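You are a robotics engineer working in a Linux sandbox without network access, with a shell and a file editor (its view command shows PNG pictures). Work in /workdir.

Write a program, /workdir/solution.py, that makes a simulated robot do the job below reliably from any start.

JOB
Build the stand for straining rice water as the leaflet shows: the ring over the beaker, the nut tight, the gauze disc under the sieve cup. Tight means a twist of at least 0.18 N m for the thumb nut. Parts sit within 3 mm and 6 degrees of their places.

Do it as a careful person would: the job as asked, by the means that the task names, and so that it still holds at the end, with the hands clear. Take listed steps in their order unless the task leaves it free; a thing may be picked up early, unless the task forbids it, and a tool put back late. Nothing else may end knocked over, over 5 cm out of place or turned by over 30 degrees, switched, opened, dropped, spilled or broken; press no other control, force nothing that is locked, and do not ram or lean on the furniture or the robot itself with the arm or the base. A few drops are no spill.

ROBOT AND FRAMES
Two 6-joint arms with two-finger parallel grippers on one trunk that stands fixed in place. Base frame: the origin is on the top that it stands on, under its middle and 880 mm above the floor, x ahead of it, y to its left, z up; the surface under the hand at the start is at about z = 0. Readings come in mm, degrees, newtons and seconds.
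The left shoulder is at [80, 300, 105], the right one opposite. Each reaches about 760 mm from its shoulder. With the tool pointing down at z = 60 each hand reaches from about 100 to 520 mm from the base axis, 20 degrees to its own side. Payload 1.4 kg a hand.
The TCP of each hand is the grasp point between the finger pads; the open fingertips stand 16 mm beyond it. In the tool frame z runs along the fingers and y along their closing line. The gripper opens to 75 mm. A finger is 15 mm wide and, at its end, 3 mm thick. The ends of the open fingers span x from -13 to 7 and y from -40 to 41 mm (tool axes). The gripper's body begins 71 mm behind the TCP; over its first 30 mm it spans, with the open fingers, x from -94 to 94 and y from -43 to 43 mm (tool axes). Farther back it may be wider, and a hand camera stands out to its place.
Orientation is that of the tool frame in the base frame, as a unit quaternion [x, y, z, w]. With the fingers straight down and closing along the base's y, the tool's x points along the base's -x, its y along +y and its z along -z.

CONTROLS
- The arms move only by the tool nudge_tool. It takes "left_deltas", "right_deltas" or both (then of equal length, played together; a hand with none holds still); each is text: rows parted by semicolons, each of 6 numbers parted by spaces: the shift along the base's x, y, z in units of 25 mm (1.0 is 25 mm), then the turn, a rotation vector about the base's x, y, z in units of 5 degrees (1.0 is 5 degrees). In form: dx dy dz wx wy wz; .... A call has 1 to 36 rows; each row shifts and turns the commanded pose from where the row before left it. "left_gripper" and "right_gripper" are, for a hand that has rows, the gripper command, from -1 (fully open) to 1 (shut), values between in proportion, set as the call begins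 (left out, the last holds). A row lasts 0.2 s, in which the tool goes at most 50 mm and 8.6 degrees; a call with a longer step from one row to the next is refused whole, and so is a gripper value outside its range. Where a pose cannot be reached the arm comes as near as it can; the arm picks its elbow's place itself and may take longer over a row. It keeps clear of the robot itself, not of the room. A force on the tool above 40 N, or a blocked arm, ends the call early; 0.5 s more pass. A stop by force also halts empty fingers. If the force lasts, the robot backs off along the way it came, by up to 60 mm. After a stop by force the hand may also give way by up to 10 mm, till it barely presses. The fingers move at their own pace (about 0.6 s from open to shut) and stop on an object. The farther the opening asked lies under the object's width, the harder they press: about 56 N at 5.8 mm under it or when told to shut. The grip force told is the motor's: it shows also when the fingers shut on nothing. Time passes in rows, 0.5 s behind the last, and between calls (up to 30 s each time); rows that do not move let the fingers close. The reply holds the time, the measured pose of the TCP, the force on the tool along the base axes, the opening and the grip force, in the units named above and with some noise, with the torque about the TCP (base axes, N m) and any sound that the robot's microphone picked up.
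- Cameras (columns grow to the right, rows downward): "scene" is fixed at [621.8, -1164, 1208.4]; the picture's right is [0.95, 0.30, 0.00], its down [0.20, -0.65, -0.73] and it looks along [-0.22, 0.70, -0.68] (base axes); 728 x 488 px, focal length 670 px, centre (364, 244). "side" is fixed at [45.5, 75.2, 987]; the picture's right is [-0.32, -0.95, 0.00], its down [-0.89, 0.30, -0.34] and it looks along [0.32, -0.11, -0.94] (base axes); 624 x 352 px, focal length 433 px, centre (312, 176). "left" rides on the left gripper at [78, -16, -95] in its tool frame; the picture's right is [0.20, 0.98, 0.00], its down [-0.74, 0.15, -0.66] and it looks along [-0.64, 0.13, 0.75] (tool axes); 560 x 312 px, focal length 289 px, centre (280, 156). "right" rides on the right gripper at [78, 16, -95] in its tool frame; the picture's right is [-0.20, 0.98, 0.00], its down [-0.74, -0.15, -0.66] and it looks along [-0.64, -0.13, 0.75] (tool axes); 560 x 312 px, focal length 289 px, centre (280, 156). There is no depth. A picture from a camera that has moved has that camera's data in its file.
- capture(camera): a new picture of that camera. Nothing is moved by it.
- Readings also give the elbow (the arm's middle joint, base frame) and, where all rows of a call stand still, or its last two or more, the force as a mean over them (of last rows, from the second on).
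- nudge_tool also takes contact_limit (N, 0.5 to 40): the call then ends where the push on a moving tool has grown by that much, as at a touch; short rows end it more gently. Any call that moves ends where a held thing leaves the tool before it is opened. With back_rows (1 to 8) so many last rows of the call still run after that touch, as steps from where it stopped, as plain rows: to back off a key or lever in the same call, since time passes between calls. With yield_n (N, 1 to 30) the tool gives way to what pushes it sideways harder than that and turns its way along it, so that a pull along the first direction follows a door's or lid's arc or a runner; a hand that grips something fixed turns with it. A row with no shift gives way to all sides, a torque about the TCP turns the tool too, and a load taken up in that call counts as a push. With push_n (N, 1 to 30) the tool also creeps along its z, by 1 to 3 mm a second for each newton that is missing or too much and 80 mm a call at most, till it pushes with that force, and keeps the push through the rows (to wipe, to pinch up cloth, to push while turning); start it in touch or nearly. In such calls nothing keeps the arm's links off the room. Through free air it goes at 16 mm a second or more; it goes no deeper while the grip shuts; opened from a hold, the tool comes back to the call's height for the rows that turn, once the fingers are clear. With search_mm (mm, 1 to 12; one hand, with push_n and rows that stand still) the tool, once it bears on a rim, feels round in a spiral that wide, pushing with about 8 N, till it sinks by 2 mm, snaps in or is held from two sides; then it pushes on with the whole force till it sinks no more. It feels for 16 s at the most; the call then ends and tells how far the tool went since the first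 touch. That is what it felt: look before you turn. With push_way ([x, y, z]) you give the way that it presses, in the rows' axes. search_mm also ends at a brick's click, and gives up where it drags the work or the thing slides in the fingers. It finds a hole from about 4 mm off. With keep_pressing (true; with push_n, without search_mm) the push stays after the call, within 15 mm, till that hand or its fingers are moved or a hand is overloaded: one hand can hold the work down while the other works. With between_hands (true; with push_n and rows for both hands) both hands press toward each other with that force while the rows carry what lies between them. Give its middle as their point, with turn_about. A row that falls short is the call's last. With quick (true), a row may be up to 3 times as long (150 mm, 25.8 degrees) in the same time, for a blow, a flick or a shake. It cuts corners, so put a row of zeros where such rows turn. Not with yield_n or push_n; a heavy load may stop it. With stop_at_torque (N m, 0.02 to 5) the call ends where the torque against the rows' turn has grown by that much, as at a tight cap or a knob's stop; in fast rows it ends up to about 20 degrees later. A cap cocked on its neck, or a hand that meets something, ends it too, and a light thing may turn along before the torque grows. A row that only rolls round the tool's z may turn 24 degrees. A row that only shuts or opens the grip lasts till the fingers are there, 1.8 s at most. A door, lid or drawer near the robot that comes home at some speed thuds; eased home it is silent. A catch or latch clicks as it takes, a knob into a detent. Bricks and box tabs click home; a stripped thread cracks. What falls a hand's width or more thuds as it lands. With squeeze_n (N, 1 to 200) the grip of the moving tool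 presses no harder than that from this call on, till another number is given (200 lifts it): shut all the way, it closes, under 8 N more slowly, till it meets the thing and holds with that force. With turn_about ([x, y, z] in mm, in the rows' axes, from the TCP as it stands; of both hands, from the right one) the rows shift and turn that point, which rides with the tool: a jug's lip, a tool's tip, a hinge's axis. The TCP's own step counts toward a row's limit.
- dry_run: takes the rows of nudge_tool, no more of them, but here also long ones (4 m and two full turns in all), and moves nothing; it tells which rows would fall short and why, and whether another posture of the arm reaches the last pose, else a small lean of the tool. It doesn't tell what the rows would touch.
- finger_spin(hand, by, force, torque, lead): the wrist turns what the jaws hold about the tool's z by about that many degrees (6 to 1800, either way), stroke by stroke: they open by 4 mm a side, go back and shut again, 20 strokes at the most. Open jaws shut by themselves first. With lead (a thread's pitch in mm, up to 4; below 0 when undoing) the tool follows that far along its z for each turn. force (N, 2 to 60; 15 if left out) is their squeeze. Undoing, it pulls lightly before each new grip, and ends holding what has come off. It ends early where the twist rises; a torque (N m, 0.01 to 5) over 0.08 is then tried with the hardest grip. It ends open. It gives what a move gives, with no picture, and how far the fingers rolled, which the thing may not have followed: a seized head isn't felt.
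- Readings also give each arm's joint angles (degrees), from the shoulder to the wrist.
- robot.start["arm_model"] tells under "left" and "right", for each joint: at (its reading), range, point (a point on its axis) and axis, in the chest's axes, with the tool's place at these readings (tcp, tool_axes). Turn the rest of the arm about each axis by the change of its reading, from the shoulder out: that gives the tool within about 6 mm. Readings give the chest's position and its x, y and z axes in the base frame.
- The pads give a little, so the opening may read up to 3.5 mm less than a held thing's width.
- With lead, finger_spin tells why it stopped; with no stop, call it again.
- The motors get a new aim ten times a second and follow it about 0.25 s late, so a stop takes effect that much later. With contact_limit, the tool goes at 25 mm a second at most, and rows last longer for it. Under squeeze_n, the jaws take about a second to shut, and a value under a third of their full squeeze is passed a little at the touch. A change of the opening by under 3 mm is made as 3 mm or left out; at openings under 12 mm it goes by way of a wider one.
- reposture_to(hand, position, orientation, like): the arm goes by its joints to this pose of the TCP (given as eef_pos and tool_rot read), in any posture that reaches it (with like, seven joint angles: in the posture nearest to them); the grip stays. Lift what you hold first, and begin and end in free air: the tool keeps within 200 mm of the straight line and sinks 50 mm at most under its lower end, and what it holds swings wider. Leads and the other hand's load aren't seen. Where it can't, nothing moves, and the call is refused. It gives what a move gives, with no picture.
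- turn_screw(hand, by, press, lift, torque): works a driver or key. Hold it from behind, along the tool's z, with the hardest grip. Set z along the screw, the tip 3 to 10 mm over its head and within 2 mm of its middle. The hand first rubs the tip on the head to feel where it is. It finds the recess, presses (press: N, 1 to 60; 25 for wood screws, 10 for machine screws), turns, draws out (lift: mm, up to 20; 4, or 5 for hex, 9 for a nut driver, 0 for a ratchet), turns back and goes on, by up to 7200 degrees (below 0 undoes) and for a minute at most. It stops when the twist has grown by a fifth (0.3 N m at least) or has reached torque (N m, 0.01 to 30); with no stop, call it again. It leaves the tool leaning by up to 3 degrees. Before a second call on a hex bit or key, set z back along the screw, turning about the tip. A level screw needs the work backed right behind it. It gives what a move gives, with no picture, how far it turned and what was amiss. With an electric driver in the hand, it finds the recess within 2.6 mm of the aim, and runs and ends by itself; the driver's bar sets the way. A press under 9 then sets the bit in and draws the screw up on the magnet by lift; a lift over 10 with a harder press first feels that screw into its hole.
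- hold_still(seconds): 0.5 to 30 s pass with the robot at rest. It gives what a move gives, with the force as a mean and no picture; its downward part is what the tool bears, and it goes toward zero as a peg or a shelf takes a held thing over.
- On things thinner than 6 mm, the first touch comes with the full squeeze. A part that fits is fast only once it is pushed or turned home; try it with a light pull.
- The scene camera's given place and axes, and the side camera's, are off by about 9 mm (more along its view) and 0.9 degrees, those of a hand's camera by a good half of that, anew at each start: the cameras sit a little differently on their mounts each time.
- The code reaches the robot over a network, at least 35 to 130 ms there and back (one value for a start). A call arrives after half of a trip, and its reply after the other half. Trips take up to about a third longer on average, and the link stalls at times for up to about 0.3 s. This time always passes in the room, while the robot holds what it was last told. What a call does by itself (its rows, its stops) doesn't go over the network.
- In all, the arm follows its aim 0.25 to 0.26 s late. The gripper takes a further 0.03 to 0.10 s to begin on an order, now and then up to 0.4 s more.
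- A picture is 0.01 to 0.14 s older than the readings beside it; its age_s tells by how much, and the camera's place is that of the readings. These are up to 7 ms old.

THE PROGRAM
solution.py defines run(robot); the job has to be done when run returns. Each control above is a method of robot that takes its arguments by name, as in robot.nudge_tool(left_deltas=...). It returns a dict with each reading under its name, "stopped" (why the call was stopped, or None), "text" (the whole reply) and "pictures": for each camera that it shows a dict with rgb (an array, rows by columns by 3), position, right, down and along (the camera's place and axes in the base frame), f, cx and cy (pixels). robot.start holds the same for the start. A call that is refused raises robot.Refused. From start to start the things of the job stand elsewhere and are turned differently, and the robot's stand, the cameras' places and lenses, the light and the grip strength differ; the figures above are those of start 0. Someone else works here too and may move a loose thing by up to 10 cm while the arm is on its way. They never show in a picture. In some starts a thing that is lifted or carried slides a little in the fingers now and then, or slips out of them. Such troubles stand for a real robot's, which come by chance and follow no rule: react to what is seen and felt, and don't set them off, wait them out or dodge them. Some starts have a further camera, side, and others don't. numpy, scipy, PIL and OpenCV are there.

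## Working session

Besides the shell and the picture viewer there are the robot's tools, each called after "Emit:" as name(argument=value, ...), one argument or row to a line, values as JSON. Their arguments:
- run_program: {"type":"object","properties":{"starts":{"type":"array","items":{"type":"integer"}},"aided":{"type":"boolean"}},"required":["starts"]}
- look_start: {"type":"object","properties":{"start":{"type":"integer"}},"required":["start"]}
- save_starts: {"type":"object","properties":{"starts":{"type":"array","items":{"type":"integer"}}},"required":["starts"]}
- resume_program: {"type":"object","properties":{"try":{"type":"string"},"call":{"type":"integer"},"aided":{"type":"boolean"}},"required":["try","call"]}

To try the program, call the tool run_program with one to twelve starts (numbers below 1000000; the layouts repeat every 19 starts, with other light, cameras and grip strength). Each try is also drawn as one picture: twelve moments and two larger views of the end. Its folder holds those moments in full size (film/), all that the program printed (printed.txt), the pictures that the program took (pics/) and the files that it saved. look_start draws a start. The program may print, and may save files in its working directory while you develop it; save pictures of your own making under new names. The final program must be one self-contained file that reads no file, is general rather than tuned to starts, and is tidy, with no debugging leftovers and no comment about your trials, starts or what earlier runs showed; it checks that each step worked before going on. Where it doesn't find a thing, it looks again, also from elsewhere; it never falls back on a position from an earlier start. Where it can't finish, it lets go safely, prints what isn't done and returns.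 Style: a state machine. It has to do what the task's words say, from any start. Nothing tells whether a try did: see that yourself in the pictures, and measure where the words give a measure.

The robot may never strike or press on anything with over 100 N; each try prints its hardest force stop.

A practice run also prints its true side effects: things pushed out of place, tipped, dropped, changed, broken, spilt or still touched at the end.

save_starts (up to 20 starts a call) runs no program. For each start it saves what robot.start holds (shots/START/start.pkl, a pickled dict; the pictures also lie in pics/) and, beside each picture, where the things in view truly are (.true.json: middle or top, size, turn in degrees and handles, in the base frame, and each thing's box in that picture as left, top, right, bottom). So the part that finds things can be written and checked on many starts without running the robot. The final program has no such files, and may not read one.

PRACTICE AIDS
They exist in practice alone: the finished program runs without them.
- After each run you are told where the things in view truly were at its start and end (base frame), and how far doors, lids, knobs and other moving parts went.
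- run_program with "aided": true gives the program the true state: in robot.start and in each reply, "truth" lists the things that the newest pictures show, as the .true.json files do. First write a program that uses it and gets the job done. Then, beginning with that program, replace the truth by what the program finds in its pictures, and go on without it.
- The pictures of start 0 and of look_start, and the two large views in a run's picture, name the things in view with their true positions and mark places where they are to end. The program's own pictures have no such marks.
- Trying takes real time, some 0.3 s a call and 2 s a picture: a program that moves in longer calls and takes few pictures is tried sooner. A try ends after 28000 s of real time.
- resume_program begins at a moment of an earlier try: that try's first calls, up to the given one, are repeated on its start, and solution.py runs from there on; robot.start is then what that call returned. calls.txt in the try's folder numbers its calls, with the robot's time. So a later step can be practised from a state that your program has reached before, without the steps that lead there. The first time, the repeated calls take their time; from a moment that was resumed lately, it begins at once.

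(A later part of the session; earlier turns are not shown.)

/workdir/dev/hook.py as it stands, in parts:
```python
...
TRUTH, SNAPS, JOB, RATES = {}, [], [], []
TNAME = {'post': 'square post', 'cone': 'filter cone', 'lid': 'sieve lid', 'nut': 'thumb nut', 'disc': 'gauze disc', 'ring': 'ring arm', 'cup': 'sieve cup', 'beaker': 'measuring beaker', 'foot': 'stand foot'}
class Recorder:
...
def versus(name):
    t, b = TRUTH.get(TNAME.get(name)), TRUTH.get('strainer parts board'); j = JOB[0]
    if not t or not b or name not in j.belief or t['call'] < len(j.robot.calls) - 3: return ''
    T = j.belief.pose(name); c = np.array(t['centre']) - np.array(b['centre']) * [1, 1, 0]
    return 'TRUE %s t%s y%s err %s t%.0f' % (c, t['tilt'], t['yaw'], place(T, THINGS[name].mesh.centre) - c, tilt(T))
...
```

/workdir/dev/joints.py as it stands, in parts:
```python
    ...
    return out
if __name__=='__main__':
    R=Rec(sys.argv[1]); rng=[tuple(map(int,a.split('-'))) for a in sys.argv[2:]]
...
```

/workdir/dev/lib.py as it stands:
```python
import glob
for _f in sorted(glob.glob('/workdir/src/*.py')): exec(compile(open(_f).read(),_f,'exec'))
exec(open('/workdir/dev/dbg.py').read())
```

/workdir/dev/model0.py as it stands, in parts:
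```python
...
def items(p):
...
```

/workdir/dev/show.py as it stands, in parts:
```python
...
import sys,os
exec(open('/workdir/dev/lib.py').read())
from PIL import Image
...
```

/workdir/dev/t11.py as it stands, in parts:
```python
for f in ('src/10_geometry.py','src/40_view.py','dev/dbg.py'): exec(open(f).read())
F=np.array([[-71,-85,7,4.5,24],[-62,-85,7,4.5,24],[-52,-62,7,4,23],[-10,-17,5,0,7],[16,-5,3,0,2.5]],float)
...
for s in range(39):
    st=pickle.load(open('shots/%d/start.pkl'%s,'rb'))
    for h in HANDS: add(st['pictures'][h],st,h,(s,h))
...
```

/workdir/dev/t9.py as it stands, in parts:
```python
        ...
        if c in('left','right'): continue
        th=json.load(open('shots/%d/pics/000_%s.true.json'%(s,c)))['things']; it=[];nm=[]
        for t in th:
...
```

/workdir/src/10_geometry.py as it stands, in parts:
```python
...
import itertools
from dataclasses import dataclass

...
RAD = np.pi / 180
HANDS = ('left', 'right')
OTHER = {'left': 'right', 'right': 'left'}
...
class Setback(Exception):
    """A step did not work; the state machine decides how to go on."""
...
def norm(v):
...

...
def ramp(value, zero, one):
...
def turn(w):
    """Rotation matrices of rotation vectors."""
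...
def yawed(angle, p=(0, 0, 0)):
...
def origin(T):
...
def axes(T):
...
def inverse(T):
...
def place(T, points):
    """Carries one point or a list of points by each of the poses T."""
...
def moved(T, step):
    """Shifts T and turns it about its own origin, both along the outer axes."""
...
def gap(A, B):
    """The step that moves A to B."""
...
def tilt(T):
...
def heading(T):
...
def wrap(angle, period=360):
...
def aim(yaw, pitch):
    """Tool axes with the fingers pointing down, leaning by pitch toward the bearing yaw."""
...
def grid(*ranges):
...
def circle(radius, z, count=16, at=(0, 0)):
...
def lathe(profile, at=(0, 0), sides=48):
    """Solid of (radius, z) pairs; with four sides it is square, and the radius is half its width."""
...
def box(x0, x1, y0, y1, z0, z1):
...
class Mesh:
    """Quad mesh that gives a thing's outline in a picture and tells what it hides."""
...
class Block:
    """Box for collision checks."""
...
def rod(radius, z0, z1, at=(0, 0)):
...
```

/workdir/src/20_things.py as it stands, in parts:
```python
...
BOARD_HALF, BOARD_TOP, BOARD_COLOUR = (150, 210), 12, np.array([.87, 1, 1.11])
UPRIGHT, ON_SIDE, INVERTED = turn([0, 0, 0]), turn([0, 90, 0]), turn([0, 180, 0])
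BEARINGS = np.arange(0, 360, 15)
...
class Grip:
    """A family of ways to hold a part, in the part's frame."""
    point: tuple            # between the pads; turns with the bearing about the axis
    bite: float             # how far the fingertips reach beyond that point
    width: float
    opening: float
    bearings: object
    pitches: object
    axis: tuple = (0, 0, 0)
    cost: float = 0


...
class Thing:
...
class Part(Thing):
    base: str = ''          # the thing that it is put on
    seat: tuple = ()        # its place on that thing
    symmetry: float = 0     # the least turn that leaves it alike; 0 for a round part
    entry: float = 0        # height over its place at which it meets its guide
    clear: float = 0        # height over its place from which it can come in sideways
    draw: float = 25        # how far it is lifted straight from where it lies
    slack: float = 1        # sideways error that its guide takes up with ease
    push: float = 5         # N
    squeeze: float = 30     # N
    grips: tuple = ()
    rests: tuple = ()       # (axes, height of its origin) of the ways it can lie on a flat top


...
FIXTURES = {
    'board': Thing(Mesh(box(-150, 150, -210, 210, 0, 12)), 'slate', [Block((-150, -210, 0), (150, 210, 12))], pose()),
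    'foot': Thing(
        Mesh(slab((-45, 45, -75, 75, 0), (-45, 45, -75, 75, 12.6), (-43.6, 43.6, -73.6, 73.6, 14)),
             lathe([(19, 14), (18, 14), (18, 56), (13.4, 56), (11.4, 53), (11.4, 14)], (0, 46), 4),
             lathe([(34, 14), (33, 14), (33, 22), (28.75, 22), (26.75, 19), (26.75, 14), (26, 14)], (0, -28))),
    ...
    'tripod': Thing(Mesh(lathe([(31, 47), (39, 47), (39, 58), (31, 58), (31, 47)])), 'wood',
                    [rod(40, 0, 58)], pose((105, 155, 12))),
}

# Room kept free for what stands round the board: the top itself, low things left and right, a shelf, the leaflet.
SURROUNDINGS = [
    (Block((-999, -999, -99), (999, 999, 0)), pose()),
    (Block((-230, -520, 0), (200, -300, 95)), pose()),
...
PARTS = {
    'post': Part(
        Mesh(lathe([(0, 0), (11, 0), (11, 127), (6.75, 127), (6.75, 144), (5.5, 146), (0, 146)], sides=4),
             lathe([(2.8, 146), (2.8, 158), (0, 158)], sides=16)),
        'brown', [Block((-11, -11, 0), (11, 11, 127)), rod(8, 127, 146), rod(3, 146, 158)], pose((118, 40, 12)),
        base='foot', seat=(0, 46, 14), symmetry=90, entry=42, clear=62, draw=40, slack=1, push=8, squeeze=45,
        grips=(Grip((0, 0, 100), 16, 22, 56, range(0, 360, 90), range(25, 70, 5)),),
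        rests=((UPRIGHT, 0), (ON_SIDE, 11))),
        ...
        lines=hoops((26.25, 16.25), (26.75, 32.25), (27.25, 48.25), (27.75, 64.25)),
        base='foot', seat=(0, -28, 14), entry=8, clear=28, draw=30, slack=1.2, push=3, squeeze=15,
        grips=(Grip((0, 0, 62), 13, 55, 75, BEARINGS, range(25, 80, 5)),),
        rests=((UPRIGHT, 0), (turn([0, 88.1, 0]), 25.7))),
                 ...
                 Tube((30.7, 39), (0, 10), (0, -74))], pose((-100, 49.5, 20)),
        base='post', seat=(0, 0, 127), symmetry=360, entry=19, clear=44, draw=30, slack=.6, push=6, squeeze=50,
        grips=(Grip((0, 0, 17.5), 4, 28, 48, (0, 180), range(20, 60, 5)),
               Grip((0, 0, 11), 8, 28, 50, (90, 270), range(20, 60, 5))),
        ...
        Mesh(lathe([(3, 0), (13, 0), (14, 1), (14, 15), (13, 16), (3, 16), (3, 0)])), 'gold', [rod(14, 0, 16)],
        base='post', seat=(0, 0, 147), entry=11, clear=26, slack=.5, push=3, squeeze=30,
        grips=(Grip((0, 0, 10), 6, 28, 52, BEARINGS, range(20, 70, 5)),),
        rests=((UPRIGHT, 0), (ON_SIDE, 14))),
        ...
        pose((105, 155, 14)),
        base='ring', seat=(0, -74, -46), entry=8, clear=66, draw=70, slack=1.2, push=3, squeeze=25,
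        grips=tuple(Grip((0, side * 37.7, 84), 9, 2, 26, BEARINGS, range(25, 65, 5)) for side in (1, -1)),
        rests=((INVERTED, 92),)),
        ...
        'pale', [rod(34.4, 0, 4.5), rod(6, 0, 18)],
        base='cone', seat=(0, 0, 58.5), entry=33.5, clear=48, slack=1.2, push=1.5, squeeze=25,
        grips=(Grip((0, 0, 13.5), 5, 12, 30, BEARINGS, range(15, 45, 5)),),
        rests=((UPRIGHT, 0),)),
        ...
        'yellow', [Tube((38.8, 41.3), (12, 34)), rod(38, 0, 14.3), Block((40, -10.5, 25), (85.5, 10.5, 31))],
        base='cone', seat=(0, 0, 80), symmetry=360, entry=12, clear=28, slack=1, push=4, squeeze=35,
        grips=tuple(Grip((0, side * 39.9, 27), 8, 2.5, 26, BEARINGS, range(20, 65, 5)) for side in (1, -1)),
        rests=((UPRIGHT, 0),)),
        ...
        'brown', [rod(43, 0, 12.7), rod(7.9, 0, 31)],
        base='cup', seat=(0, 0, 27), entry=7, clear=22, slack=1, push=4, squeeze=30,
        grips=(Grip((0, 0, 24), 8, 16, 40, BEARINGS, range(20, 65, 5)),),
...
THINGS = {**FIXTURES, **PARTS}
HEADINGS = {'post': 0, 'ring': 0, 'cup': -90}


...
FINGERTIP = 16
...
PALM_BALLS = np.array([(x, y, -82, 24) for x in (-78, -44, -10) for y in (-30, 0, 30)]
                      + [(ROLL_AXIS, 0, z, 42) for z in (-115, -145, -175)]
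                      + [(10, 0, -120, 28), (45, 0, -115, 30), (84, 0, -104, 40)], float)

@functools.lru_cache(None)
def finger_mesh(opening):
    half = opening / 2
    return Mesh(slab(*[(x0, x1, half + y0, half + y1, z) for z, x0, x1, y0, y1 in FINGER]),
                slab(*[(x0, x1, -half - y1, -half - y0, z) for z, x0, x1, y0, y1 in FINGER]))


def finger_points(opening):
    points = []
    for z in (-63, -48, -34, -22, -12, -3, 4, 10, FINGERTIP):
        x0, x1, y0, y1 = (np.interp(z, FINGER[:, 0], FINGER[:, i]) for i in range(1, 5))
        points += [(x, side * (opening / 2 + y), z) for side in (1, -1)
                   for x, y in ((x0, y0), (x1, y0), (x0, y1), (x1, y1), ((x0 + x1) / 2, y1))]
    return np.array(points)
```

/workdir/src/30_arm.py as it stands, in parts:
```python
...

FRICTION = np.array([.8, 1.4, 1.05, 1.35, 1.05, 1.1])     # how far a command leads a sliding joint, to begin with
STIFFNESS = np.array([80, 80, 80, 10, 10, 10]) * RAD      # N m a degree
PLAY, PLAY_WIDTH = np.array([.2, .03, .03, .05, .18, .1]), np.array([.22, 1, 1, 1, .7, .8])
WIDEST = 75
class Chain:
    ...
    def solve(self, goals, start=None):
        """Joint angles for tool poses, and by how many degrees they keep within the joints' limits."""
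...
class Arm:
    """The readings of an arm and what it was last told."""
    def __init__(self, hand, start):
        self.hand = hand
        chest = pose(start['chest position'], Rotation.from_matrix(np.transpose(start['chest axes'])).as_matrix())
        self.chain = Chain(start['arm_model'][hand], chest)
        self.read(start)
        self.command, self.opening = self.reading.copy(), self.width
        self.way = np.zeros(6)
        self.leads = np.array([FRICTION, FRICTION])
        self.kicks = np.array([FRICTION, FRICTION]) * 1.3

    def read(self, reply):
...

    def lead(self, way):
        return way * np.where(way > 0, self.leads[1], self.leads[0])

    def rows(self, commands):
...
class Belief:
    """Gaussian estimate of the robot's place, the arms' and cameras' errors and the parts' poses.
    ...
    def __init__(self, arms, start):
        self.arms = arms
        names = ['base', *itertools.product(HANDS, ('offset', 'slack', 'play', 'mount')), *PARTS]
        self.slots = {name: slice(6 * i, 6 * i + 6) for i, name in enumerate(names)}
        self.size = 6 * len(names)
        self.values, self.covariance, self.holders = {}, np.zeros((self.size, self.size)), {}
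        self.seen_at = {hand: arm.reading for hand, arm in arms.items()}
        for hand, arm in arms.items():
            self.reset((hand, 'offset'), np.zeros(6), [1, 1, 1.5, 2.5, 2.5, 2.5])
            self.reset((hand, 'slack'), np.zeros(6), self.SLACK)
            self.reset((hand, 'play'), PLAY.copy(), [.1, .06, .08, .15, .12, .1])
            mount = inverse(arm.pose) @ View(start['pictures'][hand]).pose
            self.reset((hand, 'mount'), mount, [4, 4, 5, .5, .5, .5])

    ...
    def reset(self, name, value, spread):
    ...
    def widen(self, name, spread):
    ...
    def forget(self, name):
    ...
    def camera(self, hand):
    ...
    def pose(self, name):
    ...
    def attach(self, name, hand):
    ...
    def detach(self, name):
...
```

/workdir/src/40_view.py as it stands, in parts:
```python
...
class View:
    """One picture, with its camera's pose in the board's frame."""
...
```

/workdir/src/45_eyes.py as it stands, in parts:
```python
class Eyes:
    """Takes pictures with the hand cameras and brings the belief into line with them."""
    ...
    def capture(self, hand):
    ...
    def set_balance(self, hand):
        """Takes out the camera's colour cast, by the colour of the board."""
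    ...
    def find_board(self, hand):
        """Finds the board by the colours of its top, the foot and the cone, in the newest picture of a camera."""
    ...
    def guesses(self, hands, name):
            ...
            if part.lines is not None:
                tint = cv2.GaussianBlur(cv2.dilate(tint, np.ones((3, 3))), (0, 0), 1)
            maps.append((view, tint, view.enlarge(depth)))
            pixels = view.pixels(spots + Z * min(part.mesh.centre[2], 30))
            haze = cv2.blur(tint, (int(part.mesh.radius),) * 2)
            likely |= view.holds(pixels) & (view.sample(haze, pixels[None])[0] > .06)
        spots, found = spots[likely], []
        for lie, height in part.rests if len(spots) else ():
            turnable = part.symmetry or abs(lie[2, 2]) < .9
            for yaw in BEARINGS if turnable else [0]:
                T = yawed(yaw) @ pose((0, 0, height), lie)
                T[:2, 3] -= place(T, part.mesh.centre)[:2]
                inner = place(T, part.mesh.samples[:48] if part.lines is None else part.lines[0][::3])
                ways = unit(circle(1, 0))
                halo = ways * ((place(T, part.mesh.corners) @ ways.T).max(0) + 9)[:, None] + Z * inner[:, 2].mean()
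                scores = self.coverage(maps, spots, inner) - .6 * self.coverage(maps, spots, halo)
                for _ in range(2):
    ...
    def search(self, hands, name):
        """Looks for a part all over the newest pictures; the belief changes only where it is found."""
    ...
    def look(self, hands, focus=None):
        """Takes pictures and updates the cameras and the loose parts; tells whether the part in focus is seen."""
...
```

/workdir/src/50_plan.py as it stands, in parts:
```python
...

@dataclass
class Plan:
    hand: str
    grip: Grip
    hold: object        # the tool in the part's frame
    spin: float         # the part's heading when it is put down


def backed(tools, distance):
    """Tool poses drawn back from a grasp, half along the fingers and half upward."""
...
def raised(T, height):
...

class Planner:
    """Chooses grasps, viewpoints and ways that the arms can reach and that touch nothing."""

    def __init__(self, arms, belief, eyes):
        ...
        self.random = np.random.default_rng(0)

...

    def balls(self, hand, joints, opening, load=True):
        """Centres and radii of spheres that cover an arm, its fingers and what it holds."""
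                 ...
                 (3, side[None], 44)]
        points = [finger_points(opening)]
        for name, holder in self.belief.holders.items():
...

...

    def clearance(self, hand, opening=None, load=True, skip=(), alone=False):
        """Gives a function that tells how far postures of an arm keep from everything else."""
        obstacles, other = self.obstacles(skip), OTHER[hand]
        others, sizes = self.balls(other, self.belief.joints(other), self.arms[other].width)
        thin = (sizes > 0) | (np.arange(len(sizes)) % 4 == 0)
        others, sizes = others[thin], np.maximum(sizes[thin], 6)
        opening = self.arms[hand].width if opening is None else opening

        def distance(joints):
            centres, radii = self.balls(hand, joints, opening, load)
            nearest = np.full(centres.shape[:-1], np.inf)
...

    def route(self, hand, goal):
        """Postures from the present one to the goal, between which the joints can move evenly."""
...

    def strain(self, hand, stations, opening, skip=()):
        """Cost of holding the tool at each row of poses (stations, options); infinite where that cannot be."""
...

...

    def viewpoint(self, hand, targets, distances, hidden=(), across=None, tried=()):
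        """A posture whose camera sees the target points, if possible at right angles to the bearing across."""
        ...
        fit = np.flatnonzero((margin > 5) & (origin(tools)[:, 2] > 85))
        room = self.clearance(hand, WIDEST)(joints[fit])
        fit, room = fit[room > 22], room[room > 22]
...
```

```bash
cd /workdir && python3 - <<'E'
import re
def sub(f,a,b,n=1):
    s=open(f).read(); assert a in s,(f,a); open(f,'w').write(s.replace(a,b) if n==0 else s.replace(a,b,n))
T='src/20_things.py'
sub(T,"""                    [rod(40, 0, 58)], pose((105, 155, 12))),
""","""                    [rod(40, 0, 58)], pose((105, 155, 12))),
    'peg': Thing(Mesh(lathe([(0, 0), (2.5, 0), (2.5, 7), (0, 7)], sides=12)), 'wood', [rod(4, 0, 7)],
                 pose((118, -45, 12))),
    'bars': Thing(Mesh(box(-11, 11, 38, 46, 0, 8), box(-37, 37, -42, -34, 0, 8)), 'wood',
                  [Block((-11, 38, 0), (11, 46, 8)), Block((-37, -42, 0), (37, -34, 8))], pose((-100, 0, 12))),
""")
sub(T,"""    pitches: object
    axis: tuple = (0, 0, 0)
    cost: float = 0
""","""    pitches: object
""")
sub(T,"turns with the bearing about the axis","turns with the bearing about the part's axis")
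sub(T,"""    symmetry: float = 0     # the least turn that leaves it alike; 0 for a round part
    entry: float = 0        # height over its place at which it meets its guide
    clear: float = 0        # height over its place from which it can come in sideways
""","""    headings: object = ()   # the ways that it may be turned there; none for a round part
    key: float = 0          # the level of the part that meets the guide of its place
    entry: float = 0        # height over its place at which it does so
    stages: tuple = ()      # heights over its place at which it is lined up; it comes in at the first
""")
s=open(T).read()
s=s.replace("symmetry=90, entry=42, clear=62,","headings=range(0, 360, 90), entry=42, stages=(66, 48),\n       ")
s=s.replace("entry=8, clear=28,","entry=8, stages=(32, 14),")
s=s.replace("symmetry=360, entry=19, clear=44,","headings=(0,), entry=19, stages=(50, 38, 24),\n       ")
s=s.replace("entry=11, clear=26,","entry=11, stages=(32, 16),")
s=s.replace("entry=8, clear=66,","key=48, entry=8, stages=(72, 30, 14),\n       ")
s=s.replace("entry=33.5, clear=48,","entry=33.5, stages=(54, 39),")
s=s.replace("symmetry=360, entry=12, clear=28,","headings=(-90,), entry=12, stages=(34, 17),\n       ")
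s=s.replace("entry=7, clear=22,","entry=7, stages=(28, 12),")
s=s.replace("HEADINGS = {'post': 0, 'ring': 0, 'cup': -90}\n","")
s=s.replace("range(25, 70, 5)","range(10, 70, 5)").replace("range(25, 80, 5)","range(10, 95, 5)").replace("range(20, 60, 5)","range(0, 60, 5)").replace("range(20, 70, 5)","range(0, 95, 5)").replace("range(25, 65, 5)","range(10, 65, 5)").replace("range(15, 45, 5)","range(0, 50, 5)").replace("range(20, 65, 5)","range(0, 65, 5)")
s=s.replace("Grip((0, 0, 10), 6, 28, 52,","Grip((0, 0, 11), 5, 28, 48,")
s=s.replace("""def finger_points(opening):
    points = []
    for z in""","""def finger_points(*openings):
    points = []
    for opening, z in itertools.product(openings,""").replace("(-63, -48, -34, -22, -12, -3, 4, 10, FINGERTIP):","(-63, -48, -34, -22, -12, -3, 4, 10, FINGERTIP)):")
open(T,'w').write(s)

A='src/30_arm.py'
sub(A,"""FRICTION = np.array([.8, 1.4, 1.05, 1.35, 1.05, 1.1])     # how far a command leads a sliding joint, to begin with
STIFFNESS = np.array([80, 80, 80, 10, 10, 10]) * RAD      # N m a degree
""","""# how far a command leads a joint that slides down or up its range, and what each degree of the shoulder's lean adds
FRICTION = np.array([(.7, 1.15, 1.3, 1.45, 1, 1.05), (.55, 1.1, .9, 1.15, .8, .85)])
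LOADING = np.array([0, .018, .004, 0, 0, 0])
STIFFNESS = np.array([80, 80, 80, 10, 10, 10]) * RAD      # N m a degree
""")
sub(A,"""        self.leads = np.array([FRICTION, FRICTION])
        self.kicks = np.array([FRICTION, FRICTION]) * 1.3
""","""        self.sliding, self.sticking = np.ones((2, 6)), np.full((2, 6), 1.3)
""")
sub(A,"""    def lead(self, way):
        return way * np.where(way > 0, self.leads[1], self.leads[0])
""","""    def lead(self, factors=1, joints=None):
        \"\"\"The friction of each joint along its present way, times the factors that were learnt for that way.\"\"\"
        leads = (FRICTION + LOADING * (self.reading if joints is None else joints)[1]) * factors
        return self.way * np.where(self.way > 0, leads[1], leads[0])
""")

P='src/50_plan.py'
s=open(P).read()
s=s.replace("""    hold: object        # the tool in the part's frame
    spin: float         # the part's heading when it is put down
""","""    hold: object        # the tool in the part's frame
    spin: float = 0     # the part's turn on its place
    stop: object = None     # where it is set down for a new grasp, if it can't go to its place at once
""")
s=s.replace("""    def balls(self, hand, joints, opening, load=True):""","""    def balls(self, hand, joints, openings, load=True):""")
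s=s.replace("points = [finger_points(opening)]","points = [finger_points(*openings)]")
s=s.replace("def clearance(self, hand, opening=None,","def clearance(self, hand, openings=(),")
s=s.replace("self.belief.joints(other), self.arms[other].width)","self.belief.joints(other), [self.arms[other].width])")
s=s.replace("        opening = self.arms[hand].width if opening is None else opening\n","")
s=s.replace("self.balls(hand, joints, opening, load)","self.balls(hand, joints, openings or [self.arms[hand].width], load)")
s=s.replace("self.clearance(hand, WIDEST)","self.clearance(hand, [WIDEST])")
a=s.index("    def strain("); b=s.index("    def viewpoint(")
s=s[:a]+'''    def strain(self, name, hand, grip, tools, rise):
        """Cost of gripping a part at each tool pose, and of coming from above or behind; infinite if it can't be."""
        marks = np.round(tools[..., :3, :] * [50, 50, 50, 1] + .123).reshape(-1, 12)
        _, first, copies = np.unique(marks, axis=0, return_index=True, return_inverse=True)
        distinct = tools.reshape(-1, 4, 4)[first]
        cost = np.full(len(distinct), np.inf)
        fit = np.flatnonzero(distinct[:, 2, 2] < -.25)
        if len(fit):
            joints, margins = self.solve(hand, np.array([distinct, backed(distinct, 35), raised(distinct, rise)])[:, fit])
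            margin = margins.min(0)
            fit, joints, margin = fit[margin > 3], joints[:, margin > 3], margin[margin > 3]
        if len(fit):
            room = self.clearance(hand, np.linspace(grip.width, grip.opening, 3).tolist(), False, [name], True)
            room = room(joints).min(0)
            cost[fit] = np.where(room > 0, ramp(margin, 13, 3) ** 2 + ramp(room, 6, 0) ** 2, np.inf)
            cost[fit] += (abs(joints[0, :, 5]) / 120) ** 2 / 2 + (abs(joints[0, :, 4] - 90) / 60) ** 2 / 2
        return cost[copies.ravel()].reshape(tools.shape[:-2])

    def costs(self, name, plans, poses, rise):
        """Strain for each of the part's poses (rows) and each plan's hold (columns)."""
        costs = []
        for (hand, grip), group in itertools.groupby(plans, lambda plan: (plan.hand, plan.grip)):
            costs.append(self.strain(name, hand, grip, poses[:, None] @ np.array([plan.hold for plan in group]), rise))
        return np.hstack(costs)

    def stops(self, name):
        """Poses in which a part can lie free on the board."""
        part, obstacles = PARTS[name], self.obstacles([name, 'board'])[1:]

        def room(points):
            return np.min([solid.distance(place(T, points.reshape(-1, 3))).reshape(points.shape[:-1])
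                           for bulk, T in obstacles for solid in bulk], 0)
        spots = grid(range(-100, 101, 10), range(-160, 161, 10), [BOARD_TOP])
        free, poses = np.minimum(room(spots + 5 * Z), 75) - norm(spots) / 50, []
        for _ in range(3):
            spot = spots[np.argmax(free)]
            free[norm(spots - spot) < 70] = -99
            for lie, height in part.rests:
                T = pose((0, 0, height), lie)
                T[:2, 3] -= place(T, [0, 0, part.mesh.centre[2]])[:2]
                poses += list(yawed(BEARINGS if len(part.headings) or abs(lie[2, 2]) < .9 else [0], spot) @ T)
        poses = np.array(poses)
        return poses[room(place(poses, part.mesh.samples)).min(1) > 8]

    def plan(self, name, seat, held=None, shun=()):
        """The best way to bring a part to its seat, or to a stop on the way; held is the plan of a part in hand."""
        part, now = PARTS[name], self.belief.pose(name)
        plans = [Plan(hand, grip, hold) for hand in HANDS for grip, hold in holds(name)] + [held] * bool(held)
        taking = self.costs(name, plans, now[None], part.draw)[0]
        taking += [plan.hold[2, 2] / 2 + .5 + sum(norm(gap(plan.hold, T)[3:]) < 25 for T in shun) for plan in plans]
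        if held:
            taking[:-1], taking[-1] = np.inf, 0
        spins = np.array(part.headings if len(part.headings) else BEARINGS)
        putting = self.costs(name, plans, seat @ yawed(spins), part.stages[0])
        putting += abs(wrap(spins + heading(seat) - heading(now)))[:, None] / 400
        spins, putting = spins[np.argmin(putting, 0)], putting.min(0)
        best = np.argmin(taking + putting)
        cost, choice = taking[best] + putting[best], replace(plans[best], spin=spins[best], stop=None)
        stops, firsts = self.stops(name), np.argsort(taking)[:min(np.isfinite(taking).sum(), 60)]
        if cost > 2.5 and len(stops) and len(firsts):
            firsts, seconds = np.sort(firsts), np.flatnonzero(np.isfinite(putting))
            there = taking[firsts] + self.costs(name, [plans[i] for i in firsts], stops, 30)
            onward = np.full(len(stops), 9.) + tilt(stops) / 90
            useful = np.flatnonzero(np.isfinite(there.min(1)))
            if len(useful) and len(seconds):
                again = putting[seconds] + self.costs(name, [plans[i] for i in seconds], stops[useful], part.draw)
                onward[useful] = np.minimum(onward[useful], again.min(1))
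            totals = there + onward[:, None] + 1
            stop, first = np.unravel_index(np.argmin(totals), totals.shape)
            if totals[stop, first] < cost:
                cost, choice = totals[stop, first], replace(plans[firsts[first]], stop=stops[stop])
        if not np.isfinite(cost):
            raise Setback('no way to grip and place it')
        return choice

'''+s[b:]
s=s.replace('''class Planner:''','''@functools.lru_cache(None)
def holds(name):
    """All the grips and tool poses, in the part's frame, at which the open gripper keeps clear of the part."""
    found = []
    for grip in PARTS[name].grips:
        bearing, pitch = grid(grip.bearings, grip.pitches).T
        tools = pose(place(yawed(bearing), grip.point), aim(bearing, pitch)) @ pose((.5, 0, grip.bite - FINGERTIP))
        balls = np.vstack([PALM_BALLS, np.pad(finger_points(grip.opening), ((0, 0), (0, 1)), constant_values=1)])
        room = np.min([solid.distance(place(tools, balls[:, :3])) - balls[:, 3] for solid in PARTS[name].bulk], (0, 2))
        found += [(grip, tool) for tool in tools[room > 0]]
    return found


class Planner:''')
open(P,'w').write(s)
sub('src/10_geometry.py',"from dataclasses import dataclass","from dataclasses import dataclass, replace")
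sub(T,"@dataclass\nclass Grip:","@dataclass(eq=False)\nclass Grip:")
sub('src/45_eyes.py',"turnable = part.symmetry or abs(lie[2, 2]) < .9","turnable = len(part.headings) or abs(lie[2, 2]) < .9")
E
cat > src/60_move.py <<'E'


# ------------------------------------------------------------------------------------------------------ motion

def eased(count):
    """Shares of a way that start and end gently."""
    return (1 - np.cos(np.arange(1, count + 1) / count * np.pi)) / 2


class Mover:
    """Moves the arms in joint space, leading each joint by its friction."""
    SUBSETS = np.array(list(itertools.product((0, 1), repeat=6)))[1:]
    SCATTER = np.array([.08, .2, .3, .12, .08, .15])        # of the smallest step of each joint
    REST = np.array([.55, .1, .05, .3, .55, .55])           # share of the lead that keeps a joint still

    def __init__(self, robot, arms, belief, planner):
        self.robot, self.arms, self.belief, self.planner = robot, arms, belief, planner

    def read(self, reply):
        for arm in self.arms.values():
            arm.read(reply)

    def anchor(self, hand, T=None):
        """Sets the commanded pose anew, in the base frame; by default to where the tool is."""
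        arm = self.arms[hand]
        T = arm.pose if T is None else T
        self.read(self.robot.reposture_to(hand=hand, position=origin(T).tolist(),
                                          orientation=Rotation.from_matrix(axes(T)).as_quat().tolist()))
        arm.command = arm.chain.solve(T, arm.reading)[0]
        arm.way = np.sign(arm.command - arm.reading)

    def send(self, hand, commands, **options):
        arm = self.arms[hand]
        rows = arm.rows(commands)
        for first in range(0, len(rows), 36):
            texts, ends = zip(*rows[first:first + 36])
            reply = self.robot.nudge_tool(**{hand + '_deltas': '; '.join(texts)}, **options)
            arm.command = ends[-1]
            self.read(reply)
            if reply['stopped']:
                self.anchor(hand)
                raise Setback(f'the {hand} arm stopped: {reply["stopped"]}')

    def holding_still(self, hand, share=REST):
        arm = self.arms[hand]
        return self.belief.joints(hand) - self.belief.bias(hand) + share * arm.lead(arm.sliding)

    def jaws(self, hand, opening, squeeze=None):
        """Opens the fingers so far, or shuts them with that squeeze, with the arm's joints at rest."""
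        options = {hand + '_gripper': float(1 - 2 * opening / WIDEST)}
        if squeeze:
            options['squeeze_n'] = squeeze
        if abs(self.holding_still(hand) - self.arms[hand].command).max() > 1:
            self.send(hand, [self.holding_still(hand)] * 2)
        self.send(hand, [self.arms[hand].command], **options)

    def effort(self, hand, joints, point, forces):
        """How far the commands must lead the joints for forces at a point of the tool."""
        base, chain = self.belief.values['base'], self.arms[hand].chain
        J = axes(base) @ chain.jacobian(joints, place(chain.tool(joints), point))[1][:3]
        return forces @ J / RAD / 1000 / STIFFNESS

    def follow(self, hand, path, free=True, force=0, **options):
        """Goes along true postures; in free air it learns the joints' friction from where they end."""
        arm, bias = self.arms[hand], self.belief.bias(hand)
        anchor = turning = self.belief.joints(hand)
        commands = []
        for i, joints in enumerate(path):
            ahead = path[min(i + 1, len(path) - 1)] - anchor
            way = np.where(abs(ahead) > .12, np.sign(ahead), arm.way)
            turning, arm.way = np.where(way != arm.way, anchor, turning), way
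            starting = (abs(anchor - turning) < .3) & (abs(path[-1] - turning) > .3) & (i < len(path) - 1)
            anchor = np.where((joints - anchor) * way > 0, joints, anchor)
            lead = arm.lead(np.where(starting, arm.sticking, arm.sliding), joints)
            lead *= np.where(abs(path - turning).max(0) > .12, 1, self.REST)
            commands.append(anchor - bias + lead + self.effort(hand, joints, (0, 0, 0), -force * Z))
        self.send(hand, commands, **options)
        lags = arm.command + bias - self.belief.joints(hand)
        if free and abs(lags).max() > 5:
            self.anchor(hand)
            raise Setback(f'the {hand} arm is held up')
        for j in np.flatnonzero(free & (abs(anchor - turning) > 1.5)):
            side = int(arm.way[j] > 0)
            arm.sliding[side, j] += .2 * (np.clip(lags[j] / arm.lead()[j], .4, 1.8) - arm.sliding[side, j])

    def travel(self, hand, goal, pace=24):
        """Goes to a posture by a free way, at about that many mm a row."""
        corners = self.planner.route(hand, goal)
        lengths = np.r_[0, np.cumsum(norm(np.diff(corners, axis=0) * [6, 6, 5, 4, 4, 4]))]
        marks = eased(int(lengths[-1] / pace) + 3) * lengths[-1]
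        self.follow(hand, np.array([np.interp(marks, lengths, column) for column in corners.T]).T)

    def reach(self, hand, goal, pace=24):
        joints, margin = self.planner.solve(hand, goal)
        if margin < 1:
            raise Setback(f'out of the {hand} arm\'s reach')
        self.travel(hand, joints, pace)

    def glide(self, hand, poses, **options):
        path, margins = self.planner.solve(hand, poses, self.belief.joints(hand))
        if margins.min() < min(margins[0], 0) - 1:
            raise Setback(f'out of the {hand} arm\'s reach')
        self.follow(hand, path, **options)

    def line(self, hand, goal, pace=6, free=True):
        """Moves the tool straight to a pose."""
        tool = self.belief.pose(hand)
        step = gap(tool, goal)
        shares = eased(int(max(norm(step[:3]), 3 * norm(step[3:])) / pace) + 3)
        self.glide(hand, moved(tool, np.outer(shares, step)), free=free)

    def swing(self, hand, centre, angle, goal=None, pace=8, **options):
        """Turns the tool about the upright through a point, blending into the goal if there is one."""
        shares = eased(int(abs(angle) / pace) + 2)
        turns = yawed(angle * shares, centre) @ pose(-centre)
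        tool = self.belief.pose(hand)
        step = np.zeros(6) if goal is None else gap(tool, inverse(turns[-1]) @ goal)
        self.glide(hand, turns @ moved(tool, np.outer(shares, step)), **options)

    def jacobian(self, hand, key):
        """Shift of a point of the tool, and the tool's turn, for one degree of each joint."""
        base, chain, joints = self.belief.values['base'], self.arms[hand].chain, self.belief.joints(hand)
        J = chain.jacobian(joints, place(chain.tool(joints), key))[1]
        return np.vstack([axes(base) @ J[:3], axes(base) @ J[3:]])

    def miss(self, hand, goal, key):
        """The step that brings a point of the tool, and the tool's axes, to where they are at the goal."""
        tool = self.belief.pose(hand)
        return np.r_[place(goal, key) - place(tool, key), gap(tool, goal)[3:]]

    def trim(self, hand, goal, key, weights, rounds=8):
        """Steps the fewest joints till each weighted miss is under 1; key is the tool's point that counts."""
        arm = self.arms[hand]
        for _ in range(rounds):
            before, miss = self.belief.joints(hand), weights @ self.miss(hand, goal, key)
            if abs(miss).max() < 1:
                return True
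            J = weights @ self.jacobian(hand, key) * self.SUBSETS[:, None]
            Jt = np.swapaxes(J, 1, 2)
            steps = np.linalg.solve(Jt @ J + .1 * np.eye(6), (Jt @ miss)[..., None])[..., 0]
            scatter = (norm(Jt) * (self.SCATTER + .2 * np.minimum(abs(steps), 1))) ** 2
            step = steps[np.argmin(norm((J @ steps[..., None])[..., 0] - miss) ** 2 + .5 * scatter.sum(1))]
            active, large = abs(step) > .02, abs(step) > .7
            arm.way = np.where(active, np.sign(step), arm.way)
            rest, slide = self.holding_still(hand), self.holding_still(hand, 1) + step
            kick = self.holding_still(hand, 0) + arm.lead(arm.sticking) + np.where(large, step, 2 * step)
            commands = [np.where(large, kick, rest), np.where(large, slide, np.where(active, kick, rest)),
                        np.where(large, slide, rest + step)]
            self.send(hand, commands + [rest + step] * int(large.any()))
            short = (before + step - self.belief.joints(hand)) * arm.way
            for j in np.flatnonzero(active & (~large | (short > .7 * abs(step)))):
                change = np.clip(short[j], -.4, .25) + .12 * (short[j] > .7 * abs(step[j]))
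                side = int(arm.way[j] > 0)
                arm.sticking[side, j] = np.clip(arm.sticking[side, j] + change / abs(arm.lead()[j]), .6, 2.4)
        return abs(weights @ self.miss(hand, goal, key)).max() < 1

    def arc(self, hand, key):
        """How a point of the tool moves for each mm that the shoulder joint alone lowers it."""
        shift = self.jacobian(hand, key)[:3, 1]
        return shift / -shift[2]

    def dip(self, hand, key, depth, force):
        """Lowers the tool by the shoulder joint alone, so that the other joints' friction keeps its way exact.

        Tells whether it got that deep before the push rose to the force.
        """
        arm = self.arms[hand]
        end = self.belief.joints(hand)[1] - depth / self.jacobian(hand, key)[2, 1]
        arm.way[1] = 1
        lead = arm.lead(arm.sliding)[1]
        most = 1.35 * lead + self.effort(hand, self.belief.joints(hand), key, -force * Z)[1]
        command = self.holding_still(hand)
        command[1] = self.holding_still(hand, .8)[1]
        for _ in range(12):
            left, here = end - self.belief.joints(hand)[1], self.holding_still(hand, 0)[1]
            if left < .1 or command[1] - here > most:
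                break
            step = np.eye(6)[1] * np.clip(here + lead + left - command[1], .25, .7)
            self.send(hand, [command + step / 2, command + step])
            command = command + step
        return end - self.belief.joints(hand)[1] < .2

    def press(self, hand, key, force, wiggle=0):
        """Pushes a point of the tool straight down for a moment, if asked with a sideways force that circles."""
        arm = self.arms[hand]
        forces = np.outer([.35, .7, 1, 1], -force * Z)
        if wiggle:
            forces = np.vstack([forces, np.tile(circle(wiggle, -force, 6), (2, 1)), forces[-1]])
        sinking = np.linalg.lstsq(self.jacobian(hand, key), np.r_[-Z, 0, 0, 0], rcond=None)[0]
        arm.way = np.sign(sinking)
        start = self.holding_still(hand, ramp(abs(sinking), 0, .05))
        self.send(hand, start + self.effort(hand, self.belief.joints(hand), key, forces))
        self.send(hand, [self.holding_still(hand, .3)] * 2)
E
cat > src/70_job.py <<'E'


# --------------------------------------------------------------------------------------------------------- job

def within(*tolerances):
    """Weights for a miss of a pose: mm along the three axes, then degrees about them."""
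    return np.diag(1 / np.array(tolerances, float))


class Job:
    """The state machine. Each state is a method that returns the next state, or None at the end."""

    def __init__(self, robot):
        self.robot = robot
        self.arms = {hand: Arm(hand, robot.start) for hand in HANDS}
        self.belief = Belief(self.arms, robot.start)
        self.eyes = Eyes(robot, self.arms, self.belief)
        self.planner = Planner(self.arms, self.belief, self.eyes)
        self.mover = Mover(robot, self.arms, self.belief, self.planner)
        self.todo, self.plan, self.setbacks, self.cameras = list(PARTS), None, 0, HANDS
        self.eyes.loose = set(PARTS)

    def run(self, state=None):
        state = state or self.survey
        while state:
            try:
                state = state()
            except (Setback, self.robot.Refused) as trouble:
                print(f'{self.name}: {trouble}')
                state = self.recover

    @property
    def name(self):
        return self.todo[0]

    def seat(self, name):
        """Where a part belongs, on the thing under it as that stands now."""
        part = PARTS[name]
        seat = self.belief.pose(part.base) @ pose(part.seat)
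        return seat @ yawed(wrap(heading(seat), 90) * (name == 'ring') - heading(seat))

    def goal(self):
        return self.seat(self.name) @ yawed(self.plan.spin) if self.plan.stop is None else self.plan.stop

    def misfit(self):
        """The step from the present part's goal to where it is."""
        return gap(self.goal(), self.belief.pose(self.name))

    def tool_for(self, T):
        return T @ inverse(self.belief.values[self.name])

    def key(self):
        """The point of the held part that meets its guide first, in the tool's frame."""
        return place(self.belief.values[self.name], PARTS[self.name].key * Z)

    def park(self, hand):
        side = 1 if hand == 'left' else -1
        joints = self.arms[hand].chain.solve(pose((230, 300 * side, 200), aim(-20 * side, 20)))[0]
        if abs(joints - self.belief.joints(hand)).max() > 5:
            self.mover.travel(hand, joints)

    def unsettle(self, spread):
        """Allows for small shifts of what has been built so far."""
        for name in PARTS:
            if name not in self.todo:
                self.belief.widen(name, spread * np.array([1, 1, .6, 1, 1, 1.5]) * (.4 if name == 'post' else 1))

    def survey(self):
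        """Looks at the board from both sides, and finds it and the parts."""
        belief, eyes = self.belief, self.eyes
        for hand, side in zip(HANDS, (1, -1)):
            self.mover.anchor(hand, pose((235, 215 * side, 175), aim(-36 * side, 12)))
        for hand in HANDS:
            eyes.capture(hand)
        if not eyes.find_board('left'):
            return None
        eyes.fit(['right'], list(FIXTURES), 70)
        for hand in HANDS:
            eyes.set_balance(hand)
            eyes.fit([hand], [hand])
        for name in PARTS:
            eyes.search(HANDS, name)
        return self.choose

    def choose(self):
        if self.name not in self.belief:
            return self.seek
        self.plan = self.planner.plan(self.name, self.seat(self.name))
        return self.approach

    def seek(self):
        """Looks for the present part from one place after another."""
        spots = [(-110, 140), (40, 160), (120, -60), (-110, -140), (-220, 130), (20, -150), (-220, -100), (-40, 0)]
        for spot in spots:
            hand = HANDS[int(spot[1] < 0)]
            joints = self.planner.viewpoint(hand, circle(50, 20, 12, spot), (240, 290))
            if joints is not None:
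                self.mover.travel(hand, joints)
                self.eyes.look([hand])
                if self.eyes.search([hand], self.name):
                    return self.choose
        raise Setback('not found')

    def approach(self):
        """Brings the open hand before the part and makes sure that it still lies there."""
        name, plan, belief = self.name, self.plan, self.belief
        self.park(OTHER[plan.hand])
        planned = belief.pose(name)
        self.mover.reach(plan.hand, backed(planned @ plan.hold, 40))
        if not self.eyes.look([plan.hand], name):
            belief.forget(name)
            return self.seek
        change = gap(planned, belief.pose(name))
        return self.choose if norm(change[:3]) > 6 or norm(change[3:]) > 8 else self.grasp

    def grasp(self):
        name, plan, belief, mover = self.name, self.plan, self.belief, self.mover
        hand = plan.hand
        mover.jaws(hand, plan.grip.opening)
        for height, weights in ((16, within(2.5, 2.5, 4, 2.5, 2.5, 2.5)), (0, within(1.3, 1.3, 2, 2, 2, 2))):
            goal = backed(belief.pose(name) @ plan.hold, height)
            mover.line(hand, goal)
            mover.trim(hand, goal, (0, 0, 10), weights, 6)
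            if height and not self.eyes.look([hand], name):
                raise Setback('lost from sight')
        mover.jaws(hand, 0, PARTS[name].squeeze)
        belief.attach(name, hand)
        if abs(self.arms[hand].width - plan.grip.width) > 5:
            raise Setback('missed')
        return self.lift

    def lift(self):
        name, hand = self.name, self.plan.hand
        self.mover.line(hand, raised(self.belief.pose(hand), PARTS[name].draw), free=False)
        if not self.eyes.look([hand], name):
            raise Setback('not seen in the hand')
        return self.carry

    def carry(self):
        """Brings the part over its place, and the other hand's camera to where it sees that from the side."""
        name, hand, part = self.name, self.plan.hand, PARTS[self.name]
        self.plan = self.planner.plan(name, self.seat(name), replace(self.plan, hold=inverse(self.belief.values[name])))
        goal, self.cameras = self.goal(), [hand]
        if self.plan.stop is not None:
            self.mover.reach(hand, self.tool_for(raised(goal, 30)), 16)
            return self.set_down
        self.mover.reach(hand, self.tool_for(raised(goal, part.stages[0])), 16)
        mouth = place(goal, (part.entry + part.key) * Z)
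        targets = mouth + np.vstack([circle(min(part.mesh.radius, 30), z, 8) for z in (-12, 0, 12, 24)])
        sight = mouth - origin(self.belief.camera(hand)[0])
        joints = self.planner.viewpoint(OTHER[hand], targets, (190, 230, 280, 340), (name, part.base), sight)
        if joints is not None:
            self.mover.travel(OTHER[hand], joints)
            self.cameras = [OTHER[hand], hand]
        return self.align

    def watch(self):
        self.unsettle(.15)
        if not self.eyes.look(self.cameras, self.name):
            raise Setback('not seen in the hand')

    def set_down(self):
        """Stands the part on the board, to take it again in a better way."""
        hand, mover = self.plan.hand, self.mover
        self.watch()
        goal = self.tool_for(raised(self.goal(), 8))
        mover.line(hand, goal, 4)
        mover.trim(hand, goal, self.key(), within(6, 6, 4, 1.5, 1.5, 4))
        mover.dip(hand, self.key(), self.misfit()[2] + 3, 1)
        return self.release

    def align(self):
        """Lowers the part stage by stage, and lines it up so that a dip takes it into its guide."""
        hand, part, mover = self.plan.hand, PARTS[self.name], self.mover
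        stages = list(part.stages[1:])
        for _ in range(10):
            self.watch()
            key, arc = self.key(), mover.arc(hand, self.key())
            goal = self.tool_for(raised(self.goal(), stages[0]))
            goal = pose((arc + Z) * (part.entry - part.stages[-1])) @ goal
            weights = within(part.slack, part.slack, 3, 2, 2, 2.5)
            weights[:2, 2] = arc[:2] / part.slack
            miss = mover.miss(hand, goal, key)
            if len(stages) == 1 and abs(weights @ miss).max() < 1:
                break
            if abs(miss[2]) > 8:
                mover.line(hand, raised(goal, 2), 4)
            if len(stages) > 1:
                stages.pop(0)
                mover.trim(hand, goal, key, within(2, 2, 4, 3, 3, 3), 3)
            else:
                mover.trim(hand, goal, key, np.diag([1.8, 1.8, 1.15, 1.4, 1.4, 1.3]) @ weights)
        return self.insert

    def insert(self):
        name, hand, part, mover = self.name, self.plan.hand, PARTS[self.name], self.mover
        key, goal = self.key(), self.tool_for(self.goal())

        def height():
            return -mover.miss(hand, goal, key)[2]
        mover.dip(hand, key, height() - part.entry + 4, part.push)
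        if name == 'nut':
            self.watch()
            return self.screw
        while height() > 2.5:
            before = height()
            mover.line(hand, raised(goal, max(before - 14, -1)), 3, free=False)
            if before - height() < 2:
                break
        mover.press(hand, key, part.push)
        self.unsettle(.5)
        self.watch()
        if self.misfit()[2] > 2:
            mover.press(hand, self.key(), part.push * 1.5, 2.5)
            self.watch()
        return self.release

    def screw(self):
        return None

    def release(self):
        name, plan = self.name, self.plan
        self.belief.detach(name)
        self.mover.jaws(plan.hand, plan.grip.opening)
        self.mover.line(plan.hand, backed(self.belief.pose(plan.hand), 35))
        self.mover.jaws(plan.hand, WIDEST)
        return self.check

    def check(self):
        self.unsettle(.5)
        seen = self.eyes.look(self.cameras, self.name)
        if self.plan.stop is not None:
            return self.choose
        misfit = self.misfit()
        print(self.name, seen, np.round(misfit, 1))
        self.eyes.loose.discard(self.name)
        self.todo.pop(0)
        for hand in HANDS:
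            self.park(hand)
        return self.choose if self.todo else None

    def recover(self):
        return None


def run(robot):
    Job(robot).run()
E
cat > dev/plantest.py <<'E'
exec(open('dev/lib.py').read())
import json
N={'square post':('post',79),'filter cone':('cone',46),'sieve lid':('lid',15.5),'thumb nut':('nut',8),'gauze disc':('disc',9),'ring arm':('ring',10),'sieve cup':('cup',17),'measuring beaker':('beaker',42.5)}
def truth(s):
    t={}
    for c in('side','left','right','scene'):
        try: t.update({x['name']:x for x in json.load(open('shots/%d/pics/000_%s.true.json'%(s,c)))['things']})
        except FileNotFoundError: pass
    return t
def make(s):
    st=pickle.load(open('shots/%d/start.pkl'%s,'rb')); t={**truth(s+19),**truth(s)}
    class R: start=st
    j=Job(R); b=np.array(t['strainer parts board']['centre'])*[1,1,0]; j.belief.reset('base',pose(-b),np.ones(6))
    for k,(n,dz) in N.items():
        if PARTS[n].home is not None: T=PARTS[n].home
        else:
            x=t[k]; c=np.array(x['centre'])-b; R_=turn(x['yaw']*Z*(n=='cup'))
            if x['tilt']>60: R_=turn((x['yaw'])*Z)@ON_SIDE
            elif x['tilt']>5: R_=turn(-x['tilt']*Y)
            T=pose(c-R_@PARTS[n].mesh.centre,R_)
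        j.belief.reset(n,T,np.ones(6))
    for h in HANDS: j.eyes.views[h]=View(st['pictures'][h])
    return j,b
def put(j,h,q): j.arms[h].reading=q.copy(); j.arms[h].command=q.copy()
def bear(T): return np.arctan2(-T[1,0]+T[1,2]*0,-T[0,0])/RAD
def show(j,p,n):
    T=j.belief.pose(n)@p.hold; g=j.goal()@p.hold
    return '%s %s%d:%d>%d'%(n[:4],p.hand[0],tilt(p.hold@pose(R=np.diag([-1,1,-1.]))).round(),bear(T).round(),bear(g).round())
def trial(j,verbose=True):
    out=[]; tries=0
    while j.todo:
        for h,sd in zip(HANDS,(1,-1)): put(j,h,j.arms[h].chain.solve(pose((230,300*sd,200),aim(-20*sd,20)))[0])
        n=j.name; part=PARTS[n]
        try:
            tries+=1
            if tries>4: raise Setback
            p=j.plan=j.planner.plan(n,j.seat(n)); g=j.goal(); o=show(j,p,n)
            if p.stop is not None:
                out.append(o+' STOP%s t%d'%(origin(g)[:2].round(),tilt(g))); j.belief.reset(n,g,np.ones(6)); continue
            out.append(o)
        except Setback: g=j.seat(n)@yawed(part.headings[0] if len(part.headings) else 0); out.append(n+' NONE')
        j.belief.reset(n,g,np.ones(6)); j.todo.pop(0); tries=0
    return out
if __name__=='__main__':
  for s in map(int,sys.argv[1:]) if sys.argv[1:] else range(19):
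    j,b=make(s); t0=time.time(); out=trial(j)
    print(s,b[:2],' | '.join(out),'%.0fs'%(time.time()-t0))
E
python3 dev/plantest.py
```

```text
0 [385.  -5.] post l30:0>0 | beak l20:-45>-45 | ring l35:0>0 | nut r30:15>45 | cone l40:-30>-30 | disc r30:45>45 | cup l30:-45>-75 STOP[-80. 130.] t0 | cup r35:90>30 | lid l40:-93>-45 12s
1 [385.  -5.] post l30:0>0 | beak l20:-45>-45 | ring l35:0>0 | nut r30:15>45 | cone l40:-30>-30 | disc r30:45>45 | cup l30:-45>-75 STOP[-80. 130.] t0 | cup r35:90>30 | lid r40:45>45 12s
2 [335. -55.] post r30:0>0 | beak l20:-45>-45 | ring r35:90>90 | nut r25:30>45 | cone l40:-30>-30 | disc r30:45>45 | cup r5:60>30 STOP[-80. 130.] t0 | cup r30:90>30 | lid r35:30>30 13s
3 [385.  -5.] post l30:0>0 | beak l20:-45>-45 | ring l35:0>0 | nut l30:-60>-60 | cone l40:-30>-30 | disc r30:45>45 | cup l30:-45>-75 STOP[-80. 130.] t0 | cup r35:90>30 | lid l40:-89>-45 12s
4 [385.  -5.] post l30:0>0 | beaker NONE | ring l35:0>0 | nut r15:30>30 STOP[-100.  120.] t0 | nut l30:-45>-45 | cone l40:-30>-30 | disc r30:45>45 | cup l30:-45>-75 STOP[-80. 130.] t0 | cup r35:90>30 | lid r40:30>30 13s
5 [385.  45.] post l25:0>0 | beak l15:-45>-45 | ring l30:0>0 | nut r20:45>45 STOP[-100.  130.] t0 | nut l25:-30>-30 | cone l40:-30>-30 | disc l30:-75>-45 | cup l25:-45>-75 STOP[-80. 130.] t0 | cup r40:90>30 | lid r40:45>45 13s
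6 [385.  -5.] post l30:0>0 | beak l20:-45>-45 | ring l35:0>0 | nut r20:30>30 STOP[-100.  120.] t0 | nut l30:-45>-45 | cone l40:-30>-30 | disc r30:45>45 | cup l30:-45>-75 STOP[-80. 130.] t0 | cup r35:90>30 | lid r40:30>30 14s
7 [335. -55.] post r30:0>0 | beak l20:-45>-45 | ring r35:90>90 | nut r25:15>45 | cone l40:-30>-30 | disc r30:75>45 | cup r5:60>30 STOP[-80. 130.] t0 | cup r30:90>30 | lid r35:30>30 12s
8 [385.  -5.] post l30:0>0 | beak l20:-45>-45 | ring l35:0>0 | nut r20:30>30 STOP[ -70. -100.] t0 | nut l30:-45>-45 | cone l40:-30>-30 | disc r30:45>45 | cup l30:-45>-75 STOP[-80. 130.] t0 | cup r35:90>30 | lid l40:-90>-45 15s
9 [335.  -5.] post l25:0>0 | beak l15:-45>-45 | ring l35:0>0 | nut l25:-75>-45 | cone l40:-30>-30 | disc r30:45>45 | cup l25:-45>-75 STOP[-80. 130.] t0 | cup r35:90>30 | lid r35:75>45 13s
10 [335.  -5.] post l25:0>0 | beak l15:-45>-45 | ring l35:0>0 | nut l30:-90>-60 | cone l40:-30>-30 | disc r30:45>45 | cup r35:-22>60 | lid r35:45>45 7s
11 [385.  95.] post l25:0>0 | beak l15:-45>-45 | ring l30:0>0 | nut l0:90>90 STOP[-100.  100.] t0 | nut l25:-30>-30 | cone l35:-15>-15 | disc l30:-30>-30 | cup l40:30>-60 | lid l35:-45>-45 9s
12 [385.  45.] post l25:0>0 | beak l15:-45>-45 | ring l30:0>0 | nut r20:30>30 STOP[-100.  120.] t0 | nut l25:-30>-30 | cone l40:-30>-30 | disc l30:-30>-45 | cup l30:-30>-60 STOP[-80. 130.] t0 | cup r40:90>30 | lid r40:45>45 14s
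13 [335. -55.] post r30:0>0 | beak l20:-45>-45 | ring r35:90>90 | nut r25:60>45 | cone l40:-30>-30 | disc r30:45>45 | cup r5:60>30 STOP[-80. 130.] t0 | cup r30:90>30 | lid l40:-118>-60 13s
14 [335.  45.] post l25:0>0 | beak l10:-45>-45 | ring l30:0>0 | nut l25:-60>-45 | cone l35:-30>-30 | disc l30:-30>-30 | cup l35:30>-60 | lid r40:45>45 8s
15 [385.  45.] post l25:0>0 | beak l55:-91>0 | ring l30:0>0 | nut l15:-60>-60 STOP[-100.  110.] t0 | nut l25:-30>-30 | cone l35:-15>-30 | disc l30:-30>-45 | cup l30:-30>-60 STOP[-80. 130.] t0 | cup r40:90>30 | lid l40:-45>-45 13s
16 [385.  -5.] post l30:0>0 | beak l20:-45>-45 | ring l35:0>0 | nut NONE | cone l40:-30>-30 | disc l35:-90>-60 | cup l30:-45>-75 STOP[-80. 130.] t0 | cup r35:90>30 | lid r40:45>45 12s
17 [385.  -5.] post l30:0>0 | beak l20:-45>-45 | ring l35:0>0 | nut r30:30>45 | cone l40:-30>-30 | disc r30:45>45 | cup l30:-45>-75 STOP[-80. 130.] t0 | cup r35:90>30 | lid r40:45>45 13s
18 [385. -55.] post r35:0>0 | beak l25:-60>-60 | ring r40:0>0 | nut NONE | cone l45:-30>-30 | disc r30:45>45 | cup r5:45>-15 STOP[-80. 130.] t0 | cup r35:60>30 | lid r35:30>30 11s
```

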